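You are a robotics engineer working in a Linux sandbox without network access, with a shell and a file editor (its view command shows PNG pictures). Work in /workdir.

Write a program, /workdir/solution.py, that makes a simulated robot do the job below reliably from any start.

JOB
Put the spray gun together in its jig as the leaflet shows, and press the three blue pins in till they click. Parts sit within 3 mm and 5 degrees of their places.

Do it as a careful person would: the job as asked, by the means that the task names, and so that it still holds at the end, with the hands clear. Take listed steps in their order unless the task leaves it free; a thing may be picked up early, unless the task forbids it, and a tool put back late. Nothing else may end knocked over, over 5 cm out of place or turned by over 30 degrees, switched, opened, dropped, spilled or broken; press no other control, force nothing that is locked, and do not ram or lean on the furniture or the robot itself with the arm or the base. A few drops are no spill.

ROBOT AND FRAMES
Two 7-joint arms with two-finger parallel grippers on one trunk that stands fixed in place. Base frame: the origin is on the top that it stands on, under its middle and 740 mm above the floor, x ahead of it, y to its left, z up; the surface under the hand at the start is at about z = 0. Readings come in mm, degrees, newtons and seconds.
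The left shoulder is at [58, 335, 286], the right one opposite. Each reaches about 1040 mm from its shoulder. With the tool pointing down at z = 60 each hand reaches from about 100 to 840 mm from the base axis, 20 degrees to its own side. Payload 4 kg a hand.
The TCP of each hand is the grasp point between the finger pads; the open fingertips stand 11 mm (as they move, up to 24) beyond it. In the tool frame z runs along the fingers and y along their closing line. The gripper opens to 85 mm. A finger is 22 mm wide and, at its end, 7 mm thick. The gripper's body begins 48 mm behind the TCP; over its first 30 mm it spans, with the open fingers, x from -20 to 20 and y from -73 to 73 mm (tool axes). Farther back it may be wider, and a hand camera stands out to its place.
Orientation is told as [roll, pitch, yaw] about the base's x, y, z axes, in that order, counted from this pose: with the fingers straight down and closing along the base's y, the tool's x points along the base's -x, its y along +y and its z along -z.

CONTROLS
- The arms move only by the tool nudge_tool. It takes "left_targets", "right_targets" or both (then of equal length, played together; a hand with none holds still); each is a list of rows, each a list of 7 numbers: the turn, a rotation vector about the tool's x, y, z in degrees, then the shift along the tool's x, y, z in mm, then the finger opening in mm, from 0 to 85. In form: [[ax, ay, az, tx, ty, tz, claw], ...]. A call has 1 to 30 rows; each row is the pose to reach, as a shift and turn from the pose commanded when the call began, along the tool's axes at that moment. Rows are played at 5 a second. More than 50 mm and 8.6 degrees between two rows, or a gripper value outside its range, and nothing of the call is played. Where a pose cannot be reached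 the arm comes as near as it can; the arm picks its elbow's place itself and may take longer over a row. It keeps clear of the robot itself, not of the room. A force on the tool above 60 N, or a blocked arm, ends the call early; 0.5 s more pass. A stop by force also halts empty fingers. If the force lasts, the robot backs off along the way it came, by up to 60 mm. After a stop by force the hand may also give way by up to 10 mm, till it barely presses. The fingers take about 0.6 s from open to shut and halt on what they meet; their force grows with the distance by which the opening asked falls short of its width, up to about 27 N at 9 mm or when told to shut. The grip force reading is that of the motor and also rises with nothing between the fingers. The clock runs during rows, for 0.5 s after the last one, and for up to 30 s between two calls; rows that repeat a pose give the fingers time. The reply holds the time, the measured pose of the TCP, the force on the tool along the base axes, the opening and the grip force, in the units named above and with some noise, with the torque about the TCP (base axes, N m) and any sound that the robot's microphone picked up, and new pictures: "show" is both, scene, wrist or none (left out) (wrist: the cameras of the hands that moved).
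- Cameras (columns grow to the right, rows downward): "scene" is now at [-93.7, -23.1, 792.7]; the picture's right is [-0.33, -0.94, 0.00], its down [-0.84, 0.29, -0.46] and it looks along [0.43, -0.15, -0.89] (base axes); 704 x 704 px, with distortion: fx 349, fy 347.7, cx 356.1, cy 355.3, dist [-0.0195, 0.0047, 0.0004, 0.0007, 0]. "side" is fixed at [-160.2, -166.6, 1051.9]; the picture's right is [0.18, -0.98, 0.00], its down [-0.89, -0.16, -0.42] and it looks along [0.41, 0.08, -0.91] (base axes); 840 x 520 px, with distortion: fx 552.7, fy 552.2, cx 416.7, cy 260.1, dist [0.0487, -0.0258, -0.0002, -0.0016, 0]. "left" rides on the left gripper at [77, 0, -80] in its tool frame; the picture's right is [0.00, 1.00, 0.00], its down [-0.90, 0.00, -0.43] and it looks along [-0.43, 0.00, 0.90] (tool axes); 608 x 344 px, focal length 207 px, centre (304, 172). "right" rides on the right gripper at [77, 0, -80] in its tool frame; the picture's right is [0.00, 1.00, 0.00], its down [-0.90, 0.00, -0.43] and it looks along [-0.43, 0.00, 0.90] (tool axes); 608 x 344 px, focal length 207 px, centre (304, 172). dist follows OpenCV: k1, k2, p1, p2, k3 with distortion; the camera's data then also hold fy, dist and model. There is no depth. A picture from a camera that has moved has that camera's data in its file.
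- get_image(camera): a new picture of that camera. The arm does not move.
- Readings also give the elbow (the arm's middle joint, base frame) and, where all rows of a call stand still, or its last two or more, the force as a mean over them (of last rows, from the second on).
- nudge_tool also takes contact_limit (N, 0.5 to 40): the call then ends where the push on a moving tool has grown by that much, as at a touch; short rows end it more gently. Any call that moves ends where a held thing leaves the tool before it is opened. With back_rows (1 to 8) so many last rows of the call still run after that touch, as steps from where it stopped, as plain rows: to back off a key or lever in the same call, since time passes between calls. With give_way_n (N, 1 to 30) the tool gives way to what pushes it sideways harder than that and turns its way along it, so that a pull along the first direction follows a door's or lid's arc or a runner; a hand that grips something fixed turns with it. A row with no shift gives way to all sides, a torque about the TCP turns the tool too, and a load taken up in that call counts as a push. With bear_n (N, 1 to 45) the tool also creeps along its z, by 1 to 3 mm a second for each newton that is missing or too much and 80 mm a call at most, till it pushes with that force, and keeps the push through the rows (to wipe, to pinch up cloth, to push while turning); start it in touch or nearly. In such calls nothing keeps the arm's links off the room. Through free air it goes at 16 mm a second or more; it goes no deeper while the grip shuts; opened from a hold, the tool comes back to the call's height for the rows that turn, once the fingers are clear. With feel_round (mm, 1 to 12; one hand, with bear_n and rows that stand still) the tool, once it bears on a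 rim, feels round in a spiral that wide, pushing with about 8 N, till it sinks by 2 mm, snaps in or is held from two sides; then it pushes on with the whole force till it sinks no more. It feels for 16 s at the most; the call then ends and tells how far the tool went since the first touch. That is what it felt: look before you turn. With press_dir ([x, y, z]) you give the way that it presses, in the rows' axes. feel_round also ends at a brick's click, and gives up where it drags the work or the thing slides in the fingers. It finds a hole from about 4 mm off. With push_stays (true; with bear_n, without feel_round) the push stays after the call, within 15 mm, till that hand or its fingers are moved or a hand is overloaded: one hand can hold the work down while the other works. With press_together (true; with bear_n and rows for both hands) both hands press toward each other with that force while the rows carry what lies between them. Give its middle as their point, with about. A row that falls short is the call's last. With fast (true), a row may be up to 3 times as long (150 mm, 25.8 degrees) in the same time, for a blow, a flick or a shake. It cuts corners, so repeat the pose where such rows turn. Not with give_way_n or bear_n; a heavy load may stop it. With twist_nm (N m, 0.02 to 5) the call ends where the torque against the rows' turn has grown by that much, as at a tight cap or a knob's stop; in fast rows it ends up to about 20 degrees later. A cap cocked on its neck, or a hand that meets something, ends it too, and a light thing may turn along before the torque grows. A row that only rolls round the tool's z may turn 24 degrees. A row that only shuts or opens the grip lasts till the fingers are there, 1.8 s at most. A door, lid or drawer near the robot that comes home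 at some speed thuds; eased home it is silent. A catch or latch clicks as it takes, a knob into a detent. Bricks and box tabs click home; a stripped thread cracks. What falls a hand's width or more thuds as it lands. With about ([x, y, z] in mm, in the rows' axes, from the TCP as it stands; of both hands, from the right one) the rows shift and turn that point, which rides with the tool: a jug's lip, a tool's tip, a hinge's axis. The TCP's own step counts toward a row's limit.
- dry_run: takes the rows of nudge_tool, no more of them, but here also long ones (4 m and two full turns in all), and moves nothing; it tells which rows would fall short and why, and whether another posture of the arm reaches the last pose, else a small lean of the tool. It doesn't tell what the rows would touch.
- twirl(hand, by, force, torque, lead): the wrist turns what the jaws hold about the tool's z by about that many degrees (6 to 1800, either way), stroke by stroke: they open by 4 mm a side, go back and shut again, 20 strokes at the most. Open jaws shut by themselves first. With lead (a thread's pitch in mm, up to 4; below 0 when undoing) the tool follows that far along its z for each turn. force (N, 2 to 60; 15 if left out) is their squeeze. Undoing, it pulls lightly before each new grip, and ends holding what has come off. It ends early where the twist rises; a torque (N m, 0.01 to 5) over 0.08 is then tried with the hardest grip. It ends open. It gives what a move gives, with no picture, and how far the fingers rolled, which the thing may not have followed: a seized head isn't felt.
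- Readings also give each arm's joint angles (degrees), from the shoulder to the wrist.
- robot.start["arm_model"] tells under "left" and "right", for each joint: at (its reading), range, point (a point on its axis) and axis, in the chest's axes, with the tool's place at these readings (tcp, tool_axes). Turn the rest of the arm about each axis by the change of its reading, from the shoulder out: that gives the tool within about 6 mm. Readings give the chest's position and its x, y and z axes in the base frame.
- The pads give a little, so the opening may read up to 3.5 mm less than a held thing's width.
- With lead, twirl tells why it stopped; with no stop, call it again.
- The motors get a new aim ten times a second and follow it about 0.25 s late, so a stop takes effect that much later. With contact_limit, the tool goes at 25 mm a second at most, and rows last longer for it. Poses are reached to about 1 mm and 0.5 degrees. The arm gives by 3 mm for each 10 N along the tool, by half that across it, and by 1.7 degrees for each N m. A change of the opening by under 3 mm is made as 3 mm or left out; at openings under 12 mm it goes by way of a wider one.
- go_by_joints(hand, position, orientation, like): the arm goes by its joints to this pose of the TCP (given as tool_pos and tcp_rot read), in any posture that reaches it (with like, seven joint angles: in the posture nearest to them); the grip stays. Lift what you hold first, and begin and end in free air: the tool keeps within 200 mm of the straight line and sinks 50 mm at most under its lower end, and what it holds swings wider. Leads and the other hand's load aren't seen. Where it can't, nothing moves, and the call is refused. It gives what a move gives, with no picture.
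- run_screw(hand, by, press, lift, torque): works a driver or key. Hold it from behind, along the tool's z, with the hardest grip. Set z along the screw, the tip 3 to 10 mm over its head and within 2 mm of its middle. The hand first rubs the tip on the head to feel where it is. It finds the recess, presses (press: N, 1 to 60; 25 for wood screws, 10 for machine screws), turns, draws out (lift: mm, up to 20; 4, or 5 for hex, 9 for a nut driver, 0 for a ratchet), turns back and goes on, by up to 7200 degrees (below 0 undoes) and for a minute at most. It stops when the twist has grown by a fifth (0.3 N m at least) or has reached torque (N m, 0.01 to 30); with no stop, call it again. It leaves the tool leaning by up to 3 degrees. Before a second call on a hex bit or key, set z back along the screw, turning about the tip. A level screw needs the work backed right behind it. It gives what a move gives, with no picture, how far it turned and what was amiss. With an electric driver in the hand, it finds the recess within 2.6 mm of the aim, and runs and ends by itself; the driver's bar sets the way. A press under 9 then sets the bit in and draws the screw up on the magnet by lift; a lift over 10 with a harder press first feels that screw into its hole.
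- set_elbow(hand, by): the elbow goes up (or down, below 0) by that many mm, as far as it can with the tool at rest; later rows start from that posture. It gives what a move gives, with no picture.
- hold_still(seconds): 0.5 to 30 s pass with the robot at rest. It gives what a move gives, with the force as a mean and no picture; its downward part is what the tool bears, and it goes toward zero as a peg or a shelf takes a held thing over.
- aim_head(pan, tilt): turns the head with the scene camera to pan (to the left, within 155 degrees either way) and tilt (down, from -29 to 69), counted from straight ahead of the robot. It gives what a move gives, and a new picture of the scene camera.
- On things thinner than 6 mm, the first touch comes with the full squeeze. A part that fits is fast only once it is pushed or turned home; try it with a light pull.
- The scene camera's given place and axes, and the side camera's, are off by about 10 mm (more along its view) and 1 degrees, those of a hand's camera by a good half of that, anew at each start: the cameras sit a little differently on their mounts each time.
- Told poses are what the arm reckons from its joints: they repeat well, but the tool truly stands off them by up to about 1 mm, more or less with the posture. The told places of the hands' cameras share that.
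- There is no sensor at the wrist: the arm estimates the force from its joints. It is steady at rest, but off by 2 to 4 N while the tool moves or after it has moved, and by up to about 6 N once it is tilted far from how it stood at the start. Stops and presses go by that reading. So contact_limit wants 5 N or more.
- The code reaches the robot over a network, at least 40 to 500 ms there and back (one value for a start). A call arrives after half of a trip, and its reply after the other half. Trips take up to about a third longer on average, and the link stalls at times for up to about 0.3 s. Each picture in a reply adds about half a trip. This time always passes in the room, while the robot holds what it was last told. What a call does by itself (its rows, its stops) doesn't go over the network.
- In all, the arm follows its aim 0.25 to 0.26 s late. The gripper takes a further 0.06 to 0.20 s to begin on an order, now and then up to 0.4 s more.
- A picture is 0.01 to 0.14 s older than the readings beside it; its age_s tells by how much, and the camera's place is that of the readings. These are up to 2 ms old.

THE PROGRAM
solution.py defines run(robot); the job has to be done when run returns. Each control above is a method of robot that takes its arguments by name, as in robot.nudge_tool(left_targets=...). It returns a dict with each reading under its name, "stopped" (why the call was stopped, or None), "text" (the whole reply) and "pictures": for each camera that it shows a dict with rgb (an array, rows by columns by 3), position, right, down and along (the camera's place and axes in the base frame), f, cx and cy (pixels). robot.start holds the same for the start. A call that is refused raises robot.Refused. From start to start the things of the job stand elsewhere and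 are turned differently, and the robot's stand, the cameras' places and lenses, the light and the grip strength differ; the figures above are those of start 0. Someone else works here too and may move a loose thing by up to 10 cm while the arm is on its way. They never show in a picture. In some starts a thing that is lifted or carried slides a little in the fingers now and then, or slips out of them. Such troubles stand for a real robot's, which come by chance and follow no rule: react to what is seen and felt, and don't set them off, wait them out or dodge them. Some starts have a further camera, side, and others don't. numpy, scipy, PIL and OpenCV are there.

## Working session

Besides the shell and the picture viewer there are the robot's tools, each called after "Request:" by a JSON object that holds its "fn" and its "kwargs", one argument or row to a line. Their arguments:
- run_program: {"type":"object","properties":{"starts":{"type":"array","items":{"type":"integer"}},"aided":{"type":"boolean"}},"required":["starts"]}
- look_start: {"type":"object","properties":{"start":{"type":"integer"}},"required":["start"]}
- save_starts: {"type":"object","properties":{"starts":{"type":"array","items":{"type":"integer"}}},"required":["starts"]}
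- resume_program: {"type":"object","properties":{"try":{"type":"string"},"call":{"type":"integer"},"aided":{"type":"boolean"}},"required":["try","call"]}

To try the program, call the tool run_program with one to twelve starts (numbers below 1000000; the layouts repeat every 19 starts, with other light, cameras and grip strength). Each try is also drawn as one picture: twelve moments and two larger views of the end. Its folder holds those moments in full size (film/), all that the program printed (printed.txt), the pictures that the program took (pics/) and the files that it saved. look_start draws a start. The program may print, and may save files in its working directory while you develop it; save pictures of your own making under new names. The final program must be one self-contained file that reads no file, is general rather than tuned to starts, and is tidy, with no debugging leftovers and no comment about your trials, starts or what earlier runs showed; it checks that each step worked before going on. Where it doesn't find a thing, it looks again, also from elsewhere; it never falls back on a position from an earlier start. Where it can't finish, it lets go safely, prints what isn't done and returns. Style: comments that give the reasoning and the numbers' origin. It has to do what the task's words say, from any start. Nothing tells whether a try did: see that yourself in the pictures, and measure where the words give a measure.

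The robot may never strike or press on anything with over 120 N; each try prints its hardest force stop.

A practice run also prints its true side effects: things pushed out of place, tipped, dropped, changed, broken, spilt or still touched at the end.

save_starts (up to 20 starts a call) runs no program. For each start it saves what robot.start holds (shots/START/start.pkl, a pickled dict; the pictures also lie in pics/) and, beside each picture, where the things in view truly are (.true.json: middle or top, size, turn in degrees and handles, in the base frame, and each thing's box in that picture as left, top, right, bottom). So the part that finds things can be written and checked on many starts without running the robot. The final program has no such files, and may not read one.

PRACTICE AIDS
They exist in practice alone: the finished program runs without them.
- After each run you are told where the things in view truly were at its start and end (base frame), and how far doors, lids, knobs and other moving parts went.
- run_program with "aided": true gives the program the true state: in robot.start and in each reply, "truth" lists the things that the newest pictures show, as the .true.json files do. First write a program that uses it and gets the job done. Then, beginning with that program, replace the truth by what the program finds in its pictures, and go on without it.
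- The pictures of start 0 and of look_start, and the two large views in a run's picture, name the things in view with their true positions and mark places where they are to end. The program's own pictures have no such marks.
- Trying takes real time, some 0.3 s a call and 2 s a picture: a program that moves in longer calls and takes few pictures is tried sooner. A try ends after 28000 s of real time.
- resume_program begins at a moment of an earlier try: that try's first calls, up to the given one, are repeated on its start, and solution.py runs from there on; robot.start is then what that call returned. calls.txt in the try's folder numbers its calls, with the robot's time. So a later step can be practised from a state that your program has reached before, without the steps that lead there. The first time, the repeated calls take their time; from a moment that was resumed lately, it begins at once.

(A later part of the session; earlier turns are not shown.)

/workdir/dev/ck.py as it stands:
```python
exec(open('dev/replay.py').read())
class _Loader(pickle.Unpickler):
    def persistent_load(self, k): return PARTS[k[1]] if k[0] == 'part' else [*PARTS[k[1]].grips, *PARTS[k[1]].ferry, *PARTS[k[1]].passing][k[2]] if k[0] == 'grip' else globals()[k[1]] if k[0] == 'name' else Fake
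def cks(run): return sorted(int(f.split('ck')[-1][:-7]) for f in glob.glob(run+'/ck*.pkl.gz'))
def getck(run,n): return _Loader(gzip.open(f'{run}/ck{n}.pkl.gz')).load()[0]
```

```bash
cd /workdir && wc -l src/*.py && cat tmp/q.py && awk 'length>100{print FILENAME": "FNR": "length}' src/*.py
```

```text
    98 src/a_head.py
   263 src/b_vision.py
   113 src/c_parts.py
   144 src/d_body.py
   130 src/e_room.py
   285 src/f_arm.py
   217 src/g_grips.py
   247 src/h_station.py
   302 src/i_find.py
   601 src/j_job.py
  2400 total
exec(open('dev/ck.py').read())
for r,n in (('35_86',146),('35_145',256),('35_145',203),('35_83',145),('33_67',158)):
    run=rundir(r); k=min(cks(run),key=lambda c:abs(c-n)); job=getck(run,k); job.station.heights=None
    part=next(p for p in PARTS if p not in job.station.fitted)
    pose=job.last.get(part)
    if r=='35_145' and n==256: part=PARTS[7]; pose=flat(720.9,-252.3,-113.8,6.6)
    if pose is None: print(r,k,'no pose'); continue
    t=time.time(); D=sorted(job.drags_for(part,pose),key=lambda d:d[0]); print(r,k,part.name,pose[:3,3],round(yaw_of(pose)),len(D),round(time.time()-t,1))
    for c,arm,a,b,m in D[:4]: print('  ',round(c,1),arm.side,P(a),P(b),round(job.rooms()[arm].rub(carry(a,hand_points(0))),1))
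src/j_job.py: 245: 101
```

```bash
cd /workdir && cat src/j_job.py
```

```text
# ----------------------------------------------------------------------------
# The job.
# ----------------------------------------------------------------------------

TOUCH = 8  # N; the force reading itself strays by up to 4 N on the move
CARRY = TOP + 14  # the height of a load's underside on its way: about 10 mm over the pins
HOME = TOP + 4.4  # the top of a pin's head once it has clicked
OVER_GUN = TOP + 9  # below this, the grips are laid out to clear the gun by its true shape
TRIES, DRAGS = 10, 10  # for each part
FREE, GRAZING = 1.5, 5  # rubs: a corner of a finger in the map's spare cell, and an edge of it
# Where a part that doesn't go down is tried next, in steps of twice its play: along the
# pads, where it can slide unseen, and across them.
PROBES = np.array([(0, 0), (1, 0), (-1, 0), (0, 1), (0, -1), (2, 0), (-2, 0)])
# Besides a mishap, a fit to a picture that shows nothing of use can end in one of the others.
TROUBLES = (Mishap, ArithmeticError, LookupError, ValueError, cv2.error)

# A way to take a part that lies at pose; with no place, it only gets to a better spot.
Way = collections.namedtuple("Way", "cost arm grip place pose")


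def hover(tool):
    """The pose from which the hand looks before it grips: 45 mm up, and back if it leans."""
    return shifted(tool, 27 * UP - 18 * tool[:3, 2])


class Job:
    """The steps of the assembly, and what to do when one of them goes wrong."""

    def __init__(self, station):
        self.station, self.finder = station, Finder(station)
        self.arm = station.arms[0]
        self.grip = None  # the one in use
        self.last = {}  # part: where it was last known to be
        self.attempt = None  # the arm and the tool's pose that it is working toward
        self.setbacks = []  # the attempts that have failed
        self.misses = collections.Counter()  # part: how often it didn't go down
        self.drags = collections.Counter()  # part: how often it was dragged

    # Choosing.

    def take_over(self, arm):
        self.arm = arm
        self.station.use(arm)

    def rooms(self):
        return {arm: self.station.room(arm) for arm in self.station.arms}

    def over_jig(self, part, pose):
        return self.station.jig_distance(carry(pose, part.shape.middle)) < 0

    def distaste(self, arm, tool):
        """A cost for what is like a failed attempt, for the fingers or for the arm."""
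        cost = 0
        for other, failed in self.setbacks:
            distance, angle = apart(tool, failed)
            cost += max(1 - distance / 40, 0) * (3 * (tool[:3, 1] @ failed[:3, 1]) ** 2
                                                 + 6 * (arm is other) * max(1 - angle / 45, 0))
        return cost

    def grip_cost(self, arm, pose, grip, room, above=0):
        """How bad it is to grip, or to let go of, a part at this pose."""
        if not grip.suits(pose):
            return np.inf
        tool = grip.tool(pose)
        cost = arm.cost(tool, room, grip.points, above)
        if cost < np.inf:
            cost += 0.8 * arm.cost(hover(tool), room, SWEEP, above) + self.distaste(arm, tool)
        return cost

    def ways_in(self, part, rooms):
        """Each arm and grip with which the part can be put in, with the best place for it."""
        ways = []
        for arm, grip in itertools.product(rooms, part.grips):
            costs = [self.grip_cost(arm, self.station.jig @ place, grip, rooms[arm], OVER_GUN)
                     for place in part.places]
            if min(costs) < np.inf:
                place = part.places[np.argmin(costs)]
                ways.append(Way(min(costs) + grip.cost, arm, grip, place, None))
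        if not ways:
            raise Mishap(f"no arm reaches the place of the {part.name}")
        return ways

    def options(self, part, pose, above=0):
        """The ways to pick the part up, the best first; what is below above isn't minded."""
        rooms = self.rooms()
        ways = self.ways_in(part, rooms)
        detour = 13 + min(way.cost for way in ways)  # every further lift may end in a drop
        if part is COVER_PART and self.over_jig(part, pose):
            ways = []  # it has to come off first, for a look at what it hides
        ways += [Way(detour + grip.cost, arm, grip, None, None)
                 for arm in rooms for grip in (*part.ferry, *part.passing)]
        turns = range(0, 360, 30) if part.stands(pose) else [0]  # on end, it has no front
        poses = [pose @ frame(turn=(turn, 0, 0)) for turn in turns]
        options = []
        for way, turned in itertools.product(ways, poses):
            change = 3 * (way.arm is not self.arm) + 2 * (way.arm.mount is None)
            cost = self.grip_cost(way.arm, turned, way.grip, rooms[way.arm], above)
            options.append(way._replace(pose=turned, cost=way.cost + change + cost))
        return sorted(options, key=lambda way: way.cost)

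    def stage(self, part):
        """A free spot on the bench where the load can be put for an easy pick."""
        station, rooms, carrier, grip = self.station, self.rooms(), self.arm, self.grip
        pose = carrier.pose @ carrier.load[1]
        ways = self.ways_in(part, rooms) if grip.rest == 0 else [
            Way(0, carrier, other, None, None) for other in (*part.ferry, *part.passing)
            if other.rest == 0 or other in part.passing]
        # The spots lie 40 mm apart.  A finger and its room to open take 20 mm beside the part.
        free = distance_to(~station.bench.bare | (rooms[carrier].close > 0))
        spots = GRID[::20, ::20][free[::20, ::20] > 25]
        spots = spots[spots[:, 0] > 110]  # beside the stand the arms are cramped
        goal = (carry(pose, part.shape.middle) + station.jig[:3, 3]) / 2
        appeal = np.minimum(free[cells(spots)], 90) / 8 - np.linalg.norm(spots - goal, axis=1) / 40
        best, count = (np.inf, None), 0
        for spot, yaw in itertools.product(spots[np.argsort(-appeal)], range(0, 360, 30)):
            target = flat(*spot[:2], yaw) @ part.lying_at(0, grip.rest)
            if free[cells(carry(target, part.shape.corners))].min() < 20:
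                continue
            count += 1
            if count > 500 or (count > 100 and best[0] < 6):  # the load shouldn't hang for long
                break
            cost = self.grip_cost(carrier, target, grip, rooms[carrier])
            cost += apart(pose, target)[1] / 200
            if cost < best[0]:
                cost += min(self.grip_cost(way.arm, target, way.grip, rooms[way.arm])
                            + way.cost + 3 * (way.arm is not carrier) for way in ways)
                if cost < best[0]:
                    best = cost, target
        if best[1] is None:
            raise Mishap(f"there is no free spot for the {part.name}")
        return best[1]

    # Looking and taking.

    def look_at(self, shape, pose, first):
        """A picture from above that the shape fills well; by the arm first, if that can."""
        station, spot, distance = self.station, carry(pose, shape.middle), 150 + shape.size / 2
        for arm in sorted(station.arms, key=lambda arm: arm is not first):
            if station.lookout(arm, spot, distance, station.room(arm, passing=True))[1] is not None:
                self.take_over(arm)
                return station.look(arm, spot, distance)
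        raise Mishap("no hand can get to look there")

    def find(self, part):
        """The part's pose, from a close look."""
        station, tried = self.station, []
        for guess in self.finder.guesses(part, self.last.get(part)):
            spot = carry(guess, part.shape.middle)
            if any(np.linalg.norm((spot - other)[:2]) < 50 for other in tried):
                continue
            tried.append(spot)
            # The arm that can take it should look; a guess is too rough to mind what is beside it.
            way = self.options(part, guess, above=120)[0]
            try:
                view = self.look_at(part.shape, guess, way.arm if way.cost < np.inf else self.arm)
            except Mishap:
                continue
            self.finder.forget(part, guess)
            pose = self.finder.spot(part, view, spot)
            if pose is not None:
                self.last[part] = pose
                return pose
            station.take_in(view, radius=1.2 * view.eye[2])
        raise Missing(f"the {part.name} isn't to be seen")

    def sight(self, part, pose):
        """The part's pose from just above it; a pin that is to go in is also seen from the side."""
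        arm, station = self.arm, self.station
        self.attempt = arm, self.grip.tool(pose)
        stops, views = [hover(self.attempt[1])], [self.finder.proof] * (part.shape is not PIN)
        if part.shape is PIN and self.grip in part.grips:
            room = station.room(arm, passing=True)
            sides = [stops[0] @ frame(way) for way in box((0,), (110, -110), (-20, -55))]
            costs = [arm.cost(side, room, hand_points(85)) for side in sides]
            if min(costs) < 10:
                stops.insert(0, sides[np.argmin(costs)])
        views += [station.view_from(arm, stop) for stop in stops]
        seen, share = self.finder.locate(part, views, pose)
        if share < SURE:
            raise Mishap(f"the {part.name} isn't where it was")
        self.last[part] = seen
        return seen

    def grasp(self, part, arm, grip, pose, doubt=0):
        """Shut the fingers on the part, which is at this pose; its width is unsure by doubt."""
        arm.set_fingers(0)
        # The pads give by up to 3.5 mm.  A small part that is taken aslant turns to a lesser width.
        least = 2 if part.small and grip in part.ferry else max(grip.width - 4 - doubt, 2)
        if not least < arm.gap < grip.width + 2 + doubt:
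            raise Mishap(f"the fingers didn't close on the {part.name}")
        # The closing fingers centre the part, and turn it till it lies along the pads.
        tips = frame(tip_beyond(grip.width) * UP)
        miss = inverse(arm.pose @ tips) @ pose @ grip.pose @ tips
        miss = frame(miss[:3, 3] * [1, 0, 1], turn_of(miss) * [0, 1, 0])
        arm.load = part.shape, tips @ miss @ inverse(grip.pose @ tips)

    def pick(self, part, pose):
        """Come down on the part from just above, grip it and lift it."""
        arm, grip = self.arm, self.grip
        tool = grip.tool(pose)
        arm.nudge((hover(tool), 85, 10), (hover(tool), grip.opening, 1),
                  (shifted(tool, 22 * UP), grip.opening, 5), (tool, grip.opening, 3),
                  contact_limit=TOUCH)
        for _ in range(2):
            if 2 < apart(arm.pose, tool)[0] < 8:  # the hand backs off from a graze on the bench
                arm.aim = arm.pose
                arm.nudge((shifted(tool, UP), grip.opening, 1.5), contact_limit=TOUCH)
        if apart(arm.pose, tool)[0] > 2.5:
            raise Mishap(f"the fingers don't get down to the {part.name}")
        # A part that lies aslant is wider between the pads, by that share of its height.
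        self.grasp(part, arm, grip, pose, LOOSE * abs((pose @ grip.pose)[2, 1]))
        self.finder.forget(part, pose)
        self.lift(part)

    def drags_for(self, part, pose):
        """(cost, arm, the tool's first and last pose, the part's new pose) of each possible drag.

        Under the shut fingertips a small part slides along lengthwise; sideways it rolls, at
        half their pace.
        """
        rooms = self.rooms()
        pose = flat(*pose[:2, 3], yaw_of(pose), pose[2, 3])
        middle, room, skin = part.shape.middle - 2 * UP, rooms[self.arm], hand_points(0)
        belly = middle + box((-9, 0, 9), (-2, 2), (0,))
        around = middle + box(range(-16, 17, 4), range(-18, 19, 4), (0,))  # what the fingers need

        def crowding(move):
            """How little room there is after the move, and what stands in the part's way."""
            blocked = room.rub(carry(pose, belly + np.linspace(0, 1, 5)[:, None, None] * move))
            return (room.rub(carry(pose, around + move)) + 10 * (blocked.max() - blocked[0])
                    + abs(move).sum() / 30)

        # Moves are by a half or a whole of its length, and by half of its width.
        moves = [move for move in box((0, 14, -14, 28, -28), (0, 6, -6), (0,)) if move.any()]
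        # The tips press a little under the top.  Where the hand has no room to stand upright,
        # they press with their lower edge, on a pin's head or else on its shaft.
        crowns = [piece.mean(0) + (piece[:, 2].max() - 1.5) * UP for piece in part.shape.pieces]
        touches = [(crowns[0] + (0, aside, 0), 0) for aside in (0, 4, -4)]
        touches += itertools.product(crowns, (30, 55))
        for move, arm, yaw, (spot, lean) in itertools.product(
                sorted(moves, key=crowding)[:3], rooms, range(0, 360, 45), touches):
            edge = frame((11 * np.sign(lean), 0, 0)) @ FROM_TIPS
            tools = [pose @ tool_pose(spot + way, yaw, lean) @ edge for way in (0, move * (1, 2, 0))]
            if all(rooms[arm].rub(carry(tool, skin)) < GRAZING for tool in tools):
                cost = sum(arm.cost(tool, rooms[arm], skin) for tool in (hover(tools[0]), *tools))
                cost += crowding(move) + 3 * (arm is not self.arm) + self.distaste(arm, tools[1])
                yield cost + (lean + spot[0]) / 8, arm, *tools, pose @ frame(move)

    def drag(self, part, pose):
        """Move a small part to where it is less hemmed in; tells whether there was room to."""
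        cost, *best = min(self.drags_for(part, pose), key=lambda drag: drag[0], default=[np.inf])
        if cost == np.inf:
            return False
        arm, start, end, moved = best
        self.take_over(arm)
        self.drags[part] += 1
        self.setbacks.append((arm, end))  # if it is needed again, it hasn't helped
        arm.set_fingers(0)  # they stay shut till the hand is back in the open
        arm.travel(hover(start))
        arm.nudge((shifted(start, 16 * UP), 0, 6), (shifted(start, -3 * UP), 0, 1.5),
                  contact_limit=TOUCH)
        arm.nudge((shifted(arm.aim, (end - start)[:3, 3]), 0, 2), press_dir=arm.downward,
                  bear_n=6)  # just over the noise
        arm.nudge((shifted(arm.aim, 6 * UP), 0, 2), (hover(arm.aim), 0, 12))
        self.last[part] = moved
        return True

    def lift(self, part):
        """Raise the load to its height for carrying, slowly at first."""
        arm = self.arm
        rise = CARRY - carry(arm.pose, arm.skin())[:, 2].min()
        arm.nudge((shifted(arm.aim, 6 * UP), 0, 3), (shifted(arm.aim, max(rise, 7) * UP), 0, 12))
        self.check_hold(part)

    def holds(self):
        return self.arm.load is not None and self.arm.gap > 2  # a pin's shaft is 4.8 mm thick

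    def check_hold(self, part):
        if not self.holds():
            raise Mishap(f"the {part.name} slipped out of the fingers")

    def see_load(self, part, view):
        """Measure how the part sits in the fingers.
< truncated lines 286-306 >
...ad > 65 and grip.pose[1, 0] * ahead > 0.9]
        back, held, ajar = frame(-60 * UP), giver.load[1], hand_points(30)

        def cost_of(arm, tool, room, points):
            """Each hand has to be able to stand there, and to back away."""
            return arm.cost(tool, room, points) + arm.cost(tool @ back, room, ajar)

        def best_grip(pose, room):
            costs = [grip.cost + cost_of(taker, pose @ grip.pose, room, ajar) for grip in grips]
            return min(costs), grips[np.argmin(costs)]

        # The hands meet between the arms, as low as they can and not over the jig.
        offers, spots = [], box(range(250, 600, 100), (-120, 0, 120), (85, 130, 180))
        for spot, yaw, roll in itertools.product(spots, range(0, 360, 45), (45, -45, 90, -90)):
            pose = frame(spot, yaw * UP) @ frame(turn=(0, roll, 0)) @ frame(-part.shape.middle)
            if max((pose @ inverse(held))[2, 2], -pose[2, 2]) < 0.1:  # no tool points up
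                offers.append((cost_of(giver, pose @ inverse(held), rooms[giver], giver.skin())
                               + spot[2] / 25 + 5 * (station.jig_distance(spot) < 60), pose))
        offers = sorted(offers, key=lambda offer: offer[0])[:60]
        _, pose = min(offers, key=lambda offer: offer[0] + best_grip(offer[1], rooms[taker])[0])
        giver.travel(pose @ inverse(held))
        self.see_load(part, station.view(giver))
        station.parked.discard(taker)
        pose = giver.pose @ giver.load[1]
        cost, grip = best_grip(pose, station.room(taker, passing=True))
        if cost == np.inf:
            raise Mishap(f"the other hand can't get at the {part.name}")
        tool = pose @ grip.pose
        taker.set_fingers(30)
        taker.travel(tool @ back)
        try:
            if taker.nudge((tool, 30, 4), contact_limit=TOUCH):
                raise Mishap(f"the other hand met something on its way to the {part.name}")
            self.grasp(part, taker, grip, pose, 5)  # on its side, its hub can be taken for its tail
            self.arm, self.grip = taker, grip
        finally:
            # Whichever hand is left over lets go and backs away.
            idle = giver if self.arm is taker else taker
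            idle.set_fingers(35)
            idle.load = None
            idle.nudge((idle.aim @ back, 35, 12))
        self.take_over(taker)

    # Putting.

    def bring(self, pose, rise):
        """Carry the load to at least rise mm over this pose."""
        arm = self.arm
        tool = pose @ inverse(arm.load[1])
        self.attempt = arm, tool
        arm.travel(shifted(tool, max(CARRY - carry(tool, arm.skin())[:, 2].min(), rise) * UP))

    def lower(self, part, pose, engage, limit=TOUCH):
        """Lower the load to this pose, slowly where it engages."""
        end = pose @ inverse(self.arm.load[1])
        legs = (engage + 3, 6), (max(engage - 6, 2), 1.5), (1.5, 3), (-0.3, 1)  # height, mm a row
        self.arm.nudge(*[(shifted(end, rise * UP), 0, stride) for rise, stride in legs],
                       contact_limit=limit)
        self.check_hold(part)

    def let_go(self):
        """Open the fingers a little, leave upward and open them fully."""
        arm = self.arm
        if arm.opening == 0:  # if they never shut, they may stand in a tight spot and would wedge
            arm.set_fingers(arm.gap + 6)
        arm.load = None
        arm.nudge((shifted(arm.aim, 26 * UP), arm.opening, 8), (hover(arm.aim), arm.opening, 12),
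                  (hover(arm.aim), 85, 1))

    def set_down(self, part):
        """Put the load on a good spot of the bench."""
        target = self.stage(part)
        self.bring(target, 11)
        self.check_hold(part)
        self.lower(part, shifted(target, 0.5 * UP), 3)
        self.last[part] = target
        self.let_go()

    def insert(self, part, place):
        """Put the load into its place, aiming by a picture that shows both."""
        arm, station = self.arm, self.station

        def is_down():
            self.check_hold(part)
            return (arm.pose @ arm.load[1] - station.jig @ place)[2, 3] < part.drop + part.snag

        # A cover that misses may turn what is under it, so that is seen to before each try.
        for _ in range(1 if part is COVER_PART else len(PROBES)):
            self.bring(station.jig @ place, part.engage + 8)
            self.check_hold(part)
            view = station.view(arm)
            if part is not SPRING_PART:  # that lies in the fingers' shadow
                self.see_load(part, view)
            if part is not COVER_PART:  # that hides the jig
                station.see_jig(view, view.mask(part.shape, arm.pose @ arm.load[1], 5))
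            along, across = 2 * part.play * PROBES[self.misses[part] % len(PROBES)]
            closing = unit(arm.pose[:3, 1] * [1, 1, 0])
            aside = along * np.cross(closing, UP) + across * closing + part.drop * UP
            # A pin's point has to bend the arm into line as it runs down the funnel of its hole.
            limit = 2 * TOUCH if part.shape is PIN else TOUCH
            self.lower(part, shifted(station.jig @ place, aside), part.engage, limit)
            if part.shape is PIN and not is_down():  # it stands on the funnel's rim: feel for that
                arm.nudge((arm.aim, 0, 1), bear_n=9, feel_round=4, press_dir=arm.downward)
            if is_down():
                self.last[part], self.misses[part] = station.jig @ place, 0
                return self.let_go()
            self.misses[part] += 1
            self.lift(part)
        raise Mishap(f"the {part.name} doesn't go down to its place")

    def press(self, part):
        """Push a pin that stands in its hole home, with the shut fingertips."""
        station, options = self.station, []
        hole = (station.jig @ part.places[0])[:2, 3]
        for (arm, room), yaw, lean in itertools.product(self.rooms().items(), range(0, 360, 30),
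                                                        LEANS[:3]):
            # Leaning tips rest on the rim of the head's top, 4.35 mm from its middle.
            height = HOME + 4.35 * abs(np.tan(np.radians(lean)))
            home = tool_pose((*hole, height), yaw, lean) @ FROM_TIPS
            cost = sum(arm.cost(shifted(home, rise * UP), room, hand_points(0), OVER_GUN)
                       for rise in (-5, 40))
            cost += abs(lean) / 4 + 6 * (arm is not self.arm) + apart(home, arm.pose)[1] / 100
            options.append((cost + self.distaste(arm, home), arm, home))
        _, arm, home = min(options, key=lambda option: option[0])
        self.take_over(arm)
        self.attempt = arm, home
        arm.travel(shifted(home, 40 * UP))
        arm.glide(shifted(home, 21 * UP), 0)
        for push in (22, 40):  # N; a push fit takes 30 at the most, and the arm gives 0.3 mm a N
            more = float(np.clip(push - arm.reading("force")[2], TOUCH, push))  # than it has now
            arm.nudge((shifted(home, -(0.3 * push + 2) * UP), 0, 1.5), contact_limit=more)
            # A pin that hasn't clicked stands 7 mm higher; with none, the tips are on the cover.
            level = abs(arm.pose[2, 3] - home[2, 3]) < 2.2
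            if level and station.reply["heard"]:
                break
        arm.nudge((shifted(home, 36 * UP), 0, 8), (shifted(home, 36 * UP), 85, 1))
        if not level:
            raise Mishap(f"{part.name} doesn't click in")

    # Checking.

    def sits(self, part, view):
        """Whether the picture shows the part well inside the 3 mm and 5 degrees allowed.

        For a pin it is enough that it stands in its hole.
        """
        station = self.station
        station.see_jig(view, view.mask(part.shape, station.jig @ part.places[0], 4))
        place = station.jig @ part.places[0]
        if part.shape is PIN:
            seen, share = fit_stub(view, place)
            return share > 0.55 and apart(seen, place)[0] < 7
        if part is SPRING_PART:  # its fit strays by 2.5 mm and 4 degrees; its pocket is tighter
            seen, share = fit_coil(view, place)
            return share > SURE and apart(seen, place)[0] < 4 and apart(seen, place)[1] < 10
        seen, share = fit_near(part, [view], place, ASKEW if part.shape.size > 150 else LEVEL)
        # A height shows less surely than a place, but what rides on a rib is 4.5 mm up.
        shifts = carry(seen - place, [(0, 0, 0), part.shape.middle]) * [1, 1, 0.7]
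        off = np.linalg.norm(shifts, axis=1).max()
        return share > SURE and off < 2.4 and apart(seen, place)[1] < 4

    def seems_in(self, part):
        """The same, from a picture taken for the purpose."""
        place = self.station.jig @ part.places[0]
        return self.sits(part, self.look_at(part.shape, place, self.arm))

    def review(self, tool):
        """Before the cover hides them, see where the jig is and that the inner parts still sit.

        The hand looks from over its pose with the cover, where the arm has the same error.
        """
        station = self.station
        self.attempt = self.arm, tool
        view = station.view_from(self.arm, shifted(tool, 70 * UP))
        for part in list(station.fitted):
            if not (self.sits(part, view) or self.seems_in(part)):
                del station.fitted[part]
                raise Mishap(f"the {part.name} has shifted")
        station.see_jig(view)

    # The steps.

    def clear_ways(self, part, pose):
        """The possible ways to pick the part up, and whether it is too hemmed in for them.

        Fingers that close on a wall along with a small part would lift the shell.
        """
        ways = [way for way in self.options(part, pose) if way.cost < np.inf]
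        if not part.small or part.stands(pose):
            return ways, False
        rooms = self.rooms()
        rubs = [rooms[way.arm].rub(carry(way.grip.tool(pose), way.grip.points)) for way in ways]
        least = min(rubs, default=np.inf)
        limit = FREE if least <= FREE else GRAZING
        # In the shell a graze is put up with only where two drags have found no better place.
        wary = self.over_jig(part, pose) and self.drags[part] < 2
        hemmed = least > (FREE if wary else GRAZING)
        return [way for way, rub in zip(ways, rubs) if rub <= limit], hemmed

    def fetch(self, part):
        """Take the part and put it in; it is first moved if it lies badly for that."""
        station, pose = self.station, self.find(part)
        for _ in range(7):  # enough to drag it out, turn it over twice and set it down afresh
            ways, hemmed = self.clear_ways(part, pose)
            if hemmed and self.drags[part] < DRAGS and self.drag(part, pose):
                pose = self.find(part)
                continue
            if not ways:
                raise Mishap(f"no hand can take the {part.name} as it lies")
            _, arm, self.grip, place, planned = ways[0]
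            other = next(other for other in station.arms if other is not arm)
            if self.grip in part.passing and other.mount is None:
                self.take_over(other)  # its camera has to be measured while its hand is empty
            if part is COVER_PART and place is not None:
                self.take_over(arm)
                self.review(self.grip.tool(station.jig @ place))
            self.take_over(arm)
            pose, room = self.sight(part, planned), station.room(arm)
            now, before = (self.grip_cost(arm, at, self.grip, room) for at in (pose, planned))
            if now > before + 3:
                continue  # as it truly lies, another grip may suit it better
            self.pick(part, pose)
            if place is not None:
                return self.insert(part, place)
            if self.grip in part.passing:
                self.hand_over(part, other)
            self.set_down(part)
            pose = self.find(part)
        raise Mishap(f"the {part.name} can't be brought into a good grip")

    def step(self, part):
        """One try at the leaflet's step for this part."""
        station, self.attempt = self.station, None
        if station.plate is None:
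            station.survey()
            self.take_over(min(station.arms, key=lambda arm: np.linalg.norm(
                arm.chain.shoulder - station.jig[:3, 3])))
            # The search for the spring puts its block on the map.
            next(self.finder.sightings(SPRING_PART, station.overviews), None)
        # After a mishap over the jig, the part may be in its place all the same.
        if not (part in self.last and self.over_jig(part, self.last[part]) and self.seems_in(part)):
            self.fetch(part)
            self.grip = None
            if not self.sits(part, station.view(self.arm)):
                raise Mishap(f"the {part.name} doesn't seem to sit right")
        place = part.places[0]
        if part.shape is PIN:
            self.press(part)
            place = shifted(place, (HOME - place[2, 3]) * UP)
        station.fitted[part] = place

    def recover(self, part):
        """Bring the hand into free air, empty, and note where the part may be."""
        arm = self.arm
        if self.attempt:
            self.setbacks.append(self.attempt)
        if self.holds():
            with contextlib.suppress(*TROUBLES):
                self.set_down(part)
        self.grip = None
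        if arm.load:  # a move ends where its load falls, so that lies about under the hand
            held = arm.pose @ arm.load[1]
            self.last[part] = part.lying_at(carry(held, part.shape.middle))
            if self.holds():  # with no better spot, it is lowered onto what is under it
                height = carry(held, part.shape.corners)[:, 2].min()
                stride = max(2, height / 25)  # a call has 30 rows at the most
                arm.nudge((shifted(arm.aim, -height * UP), 0, stride), contact_limit=TOUCH)
        if arm.load or arm.opening < 85:
            self.let_go()

    def assemble(self):
        """Take the steps in the leaflet's order, each till it works; gives the parts left over."""
        failures = collections.Counter()
        while True:
            left = [part for part in PARTS if part not in self.station.fitted]
            if not left or failures[left[0]] >= TRIES:
                return left
            try:
                self.step(left[0])
            except TROUBLES as why:
                print(f"Setback: {why}.")
                failures[left[0]] += getattr(why, "weight", 1)
                with contextlib.suppress(*TROUBLES):
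                    self.recover(left[0])


def run(robot):
    job = Job(Station(robot))
    left = job.assemble()
    if job.station.jig is not None:  # else the hands have never come down
        with contextlib.suppress(*TROUBLES):
            job.station.park(job.arm)
    if left:
        print("Not done: " + ", ".join(part.name for part in left) + ".")
    else:
        print("The spray gun is put together.")
```

```bash
cd /workdir && cat src/d_body.py src/e_room.py
```

```text
# ----------------------------------------------------------------------------
# The robot's body: the gripper's shape, and the arm's kinematics.
# ----------------------------------------------------------------------------

LENS = frame((77, 0, -80), (0, -25.5, 0)) @ flat(0, 0, 90)  # the hand camera, as it is told
# Balls (x, y, z, radius) round the stand's foot, its bracket and its pole, which leans back.
STAND = np.array([(0, 0, 20, 45), (35, 0, 75, 34)]
                 + [(-0.25 * z, 0, 70 + z, 26) for z in range(0, 560, 25)], float)
# The robot keeps its links about 25 mm off the pole, and finds no way round behind it.
KEEP_OFF = np.vstack([STAND + np.outer(6 + STAND[:, 2] / 25, (0, 0, 0, 1)),
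                      [(-200, 0, z, 100) for z in range(60, 480, 95)]])


def tip_beyond(opening):
    """How far the fingertips stand beyond the TCP: from 11 mm open to 24 mm shut."""
    return 24 - 13 * (max(opening, 0) / 85) ** 2.3


FROM_TIPS = frame((0, 0, -tip_beyond(0)))  # the tool, in the frame of its shut fingertips


def fingers(opening):
    """The pads (22 x 7 x 37.5 mm) and the links behind them, in the tool frame."""
    half, tip = max(opening, 0) / 2, tip_beyond(opening)
    pieces = []
    for side in (1, -1):
        pieces.append(box((-11, 11), side * (half + np.array([0, 7])), (tip - 37.5, tip)))
        pieces.append(box((-10, 10), side * (half + np.array([3, 12])), (tip - 37.5, tip - 9)))
        pieces.append(np.vstack([
            box((-14, 14), side * (half + np.array([0, 15])), (tip - 37.5,)),
            box((-20, 20), side * np.array([0, min(half + 52, 73)]), (-78,)),
            box((-20, 20), side * np.array([half / 2, min(half + 45, 73)]), (-48,))]))
    return Shape(pieces)


@functools.lru_cache
def hand_points(opening):
    """Points on the skin of the fingers, the gripper's body and the camera, in the tool frame."""
    def cage(xs, ys, zs, step):
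        axes = [np.linspace(a, b, int(abs(b - a) / step) + 2) for a, b in (xs, ys, zs)]
        return box(*axes)

    half, tip = opening / 2, tip_beyond(opening)
    camera = cage((45, 95), (-50, 50), (-110, -70), 22)
    socket = box((-55,), (-16, 0, 16), (-122, -102, -82))  # a box opposite the camera
    points = [camera, socket, cage((-32, 32), (-32, 32), (-85, -85), 22)]
    for side in (1, -1):
        pad, body = side * (half + np.array([0, 7])), side * min(half + 48, 73)
        links = np.linspace((14, side * (half + 15), tip - 37.5), (20, body, -48), 4)
        points += [cage((-11, 11), pad, (tip, tip), 4),
                   cage((-11, 11), pad, (tip - 30, tip - 10), 12),
                   *(cage((-x, x), (y, y), (z, z), 15) for x, y, z in links),
                   cage((-20, 20), (0, body), (-78, -48), 31),
                   box((-12, 12), (side * (62 + half / 4),), (-64,))]  # the knuckle
    return np.unique(np.vstack(points), axis=0)


def tip_points(opening):
    """The fingertips' share of these points, for a hand that is at least half shut."""
    points = hand_points(opening)
    return points[points[:, 2] > 15]


# The open hand, with the way that its fingertips take as they close.
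SWEEP = np.vstack([hand_points(85), tip_points(60)[::2], tip_points(35)[::2]])


def balls_shape(balls):
    """Rows of (x, y, z, radius) as a Shape."""
    rays = box(*[(-1, 0, 1)] * 3)
    return Shape([ball[:3] + ball[3] * unit(rays) for ball in balls])


class Chain:
    """An arm as a ball joint, an elbow and a ball joint; good to about 10 mm.

    Its seven joints turn about z, y, z, y, z, y, z; the signs are those of arm_model's axes.
    """

    SIGNS = {"left": [-1, 1, 1, 1, 1, 1, 1], "right": [1, 1, -1, 1, -1, 1, -1]}
    SWIVELS = np.radians(np.arange(-80, 81, 10))  # of the elbow, from its highest place

    def __init__(self, start, side):
        model = start["arm_model"][side]
        points = np.array(model["point"] + [model["tcp"]]) + start["chest position"]
        self.shoulder = np.array([*points[0, :2], points[1, 2]])
        self.links = np.linalg.norm(np.diff(points[1::2], axis=0), axis=1)
        self.low, self.high = np.array(model["range"]).T
        self.signs = np.array(self.SIGNS[side])
        self.column = np.array([(*self.shoulder[:2], z, 52) for z in range(20, 300, 45)])

    def forward(self, joints):
        """For rows of joint angles: the tool's poses, and balls round the moving links."""
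        angles = np.atleast_2d(joints) * self.signs
        upper = Rotation.from_euler("ZYZ", angles[:, :3], degrees=True)
        lower = upper * Rotation.from_euler("Y", angles[:, 3:4], degrees=True)
        hand = lower * Rotation.from_euler("ZYZ", angles[:, 4:] + [0, 0, 180], degrees=True)
        at, balls = np.tile(self.shoulder, (len(angles), 1)), []
        # Balls of each link's radius stand so far along it; the last 110 mm are the gripper's.
        for link, length, spots, radius in zip(
                (upper, lower, hand), self.links,
                (np.arange(0, 1, 0.125), np.arange(0, 1, 0.15), np.arange(0, 0.65, 0.16)),
                (52, 48, 42)):
            step = link.apply(UP) * length
            balls += [np.c_[at + share * step, np.full(len(at), radius)] for share in spots]
            at = at + step
        poses = np.tile(np.eye(4), (len(at), 1, 1))
        poses[:, :3, :3], poses[:, :3, 3] = hand.as_matrix(), at
        return poses, np.stack(balls, 1)

    def postures(self, pose):
        """The joint angles that give this pose, for each swivel; none if it is too far."""
        upper, lower, hand = self.links
        span = pose[:3, 3] - hand * pose[:3, 2] - self.shoulder
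        length = np.linalg.norm(span)
        bend = (length ** 2 - upper ** 2 - lower ** 2) / (2 * upper * lower)
        if abs(bend) >= 1:
            return np.zeros((0, 7))
        along = span / length
        above = unit(UP - along * along[2])
        foot = (upper ** 2 - lower ** 2 + length ** 2) / (2 * length)
        elbows = foot * along + np.sqrt(upper ** 2 - foot ** 2) * (
            np.outer(np.cos(self.SWIVELS), above)
            + np.outer(np.sin(self.SWIVELS), np.cross(along, above)))
        hinge = unit(np.cross(elbows, span))
        first, second = (np.stack([np.cross(hinge, z), hinge, z], 2)
                         for z in (unit(elbows), unit(span - elbows)))

        def euler(m):
            return [np.arctan2(m[:, 1, 2], m[:, 0, 2]), np.arccos(np.clip(m[:, 2, 2], -1, 1)),
                    np.arctan2(m[:, 2, 1], -m[:, 2, 0])]

        wrist = second.transpose(0, 2, 1) @ (pose[:3, :3] * [-1, -1, 1])
        angles = [*euler(first), np.full(len(elbows), np.arccos(bend)), *euler(wrist)]
        return np.degrees(angles).T * self.signs

    def body(self, joints):
        """Balls round the whole arm, with its gripper and camera."""
        (pose,), (balls,) = self.forward(joints)
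        hand = np.array([(0, 35, -60, 45), (0, -35, -60, 45), (0, 35, -10, 35), (0, -35, -10, 35),
                         (65, 25, -95, 40), (65, -25, -95, 40)], float)
        return np.vstack([self.column, balls, np.c_[carry(pose, hand[:, :3]), hand[:, 3]]])


# ----------------------------------------------------------------------------
# What is in the way: a map of the bench, and heights over it.
# ----------------------------------------------------------------------------

LOOSE = 22.0  # no loose part is higher; one may have been put anywhere
CASTING = 60.0  # the height of the pump's manifold, which belongs to another job
PUMP = 110.0  # that of the pump with its studs
WALL = 2000.0  # higher than an arm reaches
CELL = 2.0
CORNER = np.array([-220.0, -860.0])  # the map spans both arms' reach
GRID = box(np.arange(CORNER[0], 1100, CELL), np.arange(CORNER[1], 860, CELL), (0,))
GRID = GRID.reshape(660, 860, 3)
# A camera so far up that its pixels are the map's cells.
PLAN = Camera(frame((0, 0, 1e5), 180 * unit([1, 1, 0])), 1e5 / CELL, -CORNER[::-1] / CELL,
              np.array(GRID.shape[1::-1]))


def cells(points, size=CELL):
    """The map's rows and columns under these points."""
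    index = np.round((np.asarray(points)[..., :2] - CORNER) / size).astype(int)
    last = np.array(GRID.shape[:2]) * CELL // size - 1
    return tuple(np.moveaxis(np.clip(index, 0, last.astype(int)), -1, 0))


def distance_to(chosen):
    return CELL * cv2.distanceTransform(np.uint8(~chosen), cv2.DIST_L2, 5)


class Bench:
    """Which cells have been seen, which were green when last seen, and which ever were.

    A picture also shows as taken the cells that lie behind a thing.  So only cells that
    were never green can hold something tall; on the others a loose part may lie.
    """

    def __init__(self):
        self.seen, self.bare, self.low = np.zeros((3, *GRID.shape[:2]), bool)

    def take_in(self, view, radius=np.inf, without=None):
        """Enter a picture, within radius of its camera; without masks a thing to leave out."""
        green = view.colours["bench"]
        if without is not None:
            green = np.maximum(green, without)
        near = np.linalg.norm(GRID[..., :2] - view.eye[:2], axis=2) < radius
        window = np.ix_(near.any(1), near.any(0))
        pixels, seen = view.seen(GRID[window])
        bare = cv2.medianBlur(np.uint8(sample(green, pixels) > 0.5), 3) > 0
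        # The robot's mask is rough: what isn't green just beside it may be the robot too.
        beside = sample(cv2.dilate(view.hidden, np.ones((41, 41))), pixels) > 0
        seen &= near[window] & (bare | ~beside)
        self.bare[window] = np.where(seen, bare, self.bare[window])
        self.low[window] |= seen & bare
        self.seen[window] |= seen

    def heights(self, jig, slabs):
        """The greatest likely height of each cell; slabs holds (shape, pose) of known things."""
        known = np.any([PLAN.mask(shape, pose, 12) for shape, pose in slabs], 0)
        low = known | (morph(self.low, cv2.MORPH_OPEN, 7) > 0)  # a print has green specks
        inward = distance_to(low)
        # Cells never seen take after the nearest seen one.
        tall = distance_to(morph(self.seen & ~self.low & ~low, cv2.MORPH_OPEN, 5) > 0) < inward

        # A thing is taken to be as high as a loose part at its edge, and to rise from there by
        # 2.1 in 1, as a leaflet on its stand does, to a little above the leaflet's 265 mm.  What
        # is over 100 mm wide rises from its front edge alone: a leaflet's sides are sheer.
        wide = cv2.morphologyEx(np.uint8(tall), cv2.MORPH_OPEN, np.ones((51, 51)))
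        solid, depth = wide.copy(), np.zeros_like(inward)
        for step in range(4, 128, 4):
            shift = np.c_[np.eye(2), step / CELL * jig[1::-1, 1]]
            solid &= cv2.warpAffine(wide, shift, wide.shape[::-1], flags=cv2.INTER_NEAREST)
            depth += 4 * solid
        taken = self.seen & ~self.bare
        slope = np.minimum(LOOSE + 2.1 * np.maximum(inward, depth), 280)
        heights = np.where(tall, slope, LOOSE * taken)
        specks = tall * cv2.dilate(heights * ~self.bare, np.ones((9, 9)))
        heights = np.where(self.bare, specks, heights)

        # What is narrower, but wider than a loose part's 34 mm, is a casting with lugs.
        bulky = (morph(taken & ~known, cv2.MORPH_OPEN, 17) > 0) & (distance_to(wide > 0) > 60)
        casting = distance_to(taken & (distance_to(bulky) < 40)) < 6
        # What is well out of sight may hold the pump, unless it is the robot's stand that hides it.
        unseen = (distance_to(self.seen | known) > 12) & (np.linalg.norm(GRID, axis=2) > 130)
        heights = np.max([heights, CASTING * casting, PUMP * unseen], 0)
        for shape, pose in slabs:
            heights[PLAN.mask(shape, pose) > 0] = shape.top(pose)

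        # A wall may stand where the bench ends, or else just behind the leaflets' stands.
        across, behind = np.moveaxis((GRID[..., :2] - jig[:2, 3]) @ jig[:2, :2], -1, 0)
        heights[behind > min(np.quantile(behind[low & (abs(across) < 700)], 0.995), 360)] = WALL
        return cv2.dilate(np.float32(heights), np.ones((3, 3)))  # a cell to spare


class Room:
    """Heights over the bench, and balls round the parts of the robot that stand still."""

    def __init__(self, heights, balls):
        self.balls, self.close, self.to_wall = balls, heights, distance_to(heights == WALL)
        self.wide = cv2.dilate(heights, np.ones((11, 11)))  # with 10 mm beside and 8 mm above
        self.wide[self.wide > 0] += 8
        # The lowest place for the middle of a link 55 mm in radius, on a 10 mm grid.
        square = 55.0 ** 2 - ((10 * np.mgrid[-5:6, -5:6]) ** 2).sum(0)
        self.under_links = ndimage.grey_dilation(
            self.close[::5, ::5], footprint=square > 0, structure=np.sqrt(np.abs(square)))

    def off_robot(self, points):
        """Each point's distance from the nearest ball."""
        gaps = cdist(points[..., :3].reshape(-1, 3), self.balls[:, :3]) - self.balls[:, 3]
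        return gaps.min(1).reshape(points.shape[:-1])

    def rub(self, points):
        """About the number of points inside things, plus a little for those near them.

        A loose part may be brushed aside, so points above it count fivefold.  Above the
        jig, where the map is least sure, a near miss counts for a good deal too.
        """
        where, z, off = cells(points), points[..., 2], self.off_robot(points)
        inside, near = (np.clip(np.maximum(heights[where] - z, margin - off), 0, 6) / 6
                        for heights, margin in ((self.close, 4), (self.wide, 16)))
        return ((inside + near * np.where(z > 50, 0.08, 0.01)) * np.where(z > 30, 5, 1)).sum(-1)

    def headroom(self, balls):
        """The least clearance in each row of balls.

        Sideways, toward a wall, the elbow's housing stands out 25 mm beyond its ball.
        """
        aside = np.minimum(self.off_robot(balls) - 8, self.to_wall[cells(balls)] - 25)
        return np.minimum(balls[..., 2] - self.under_links[cells(balls, 10)],
                          aside - balls[..., 3]).min(-1)
```

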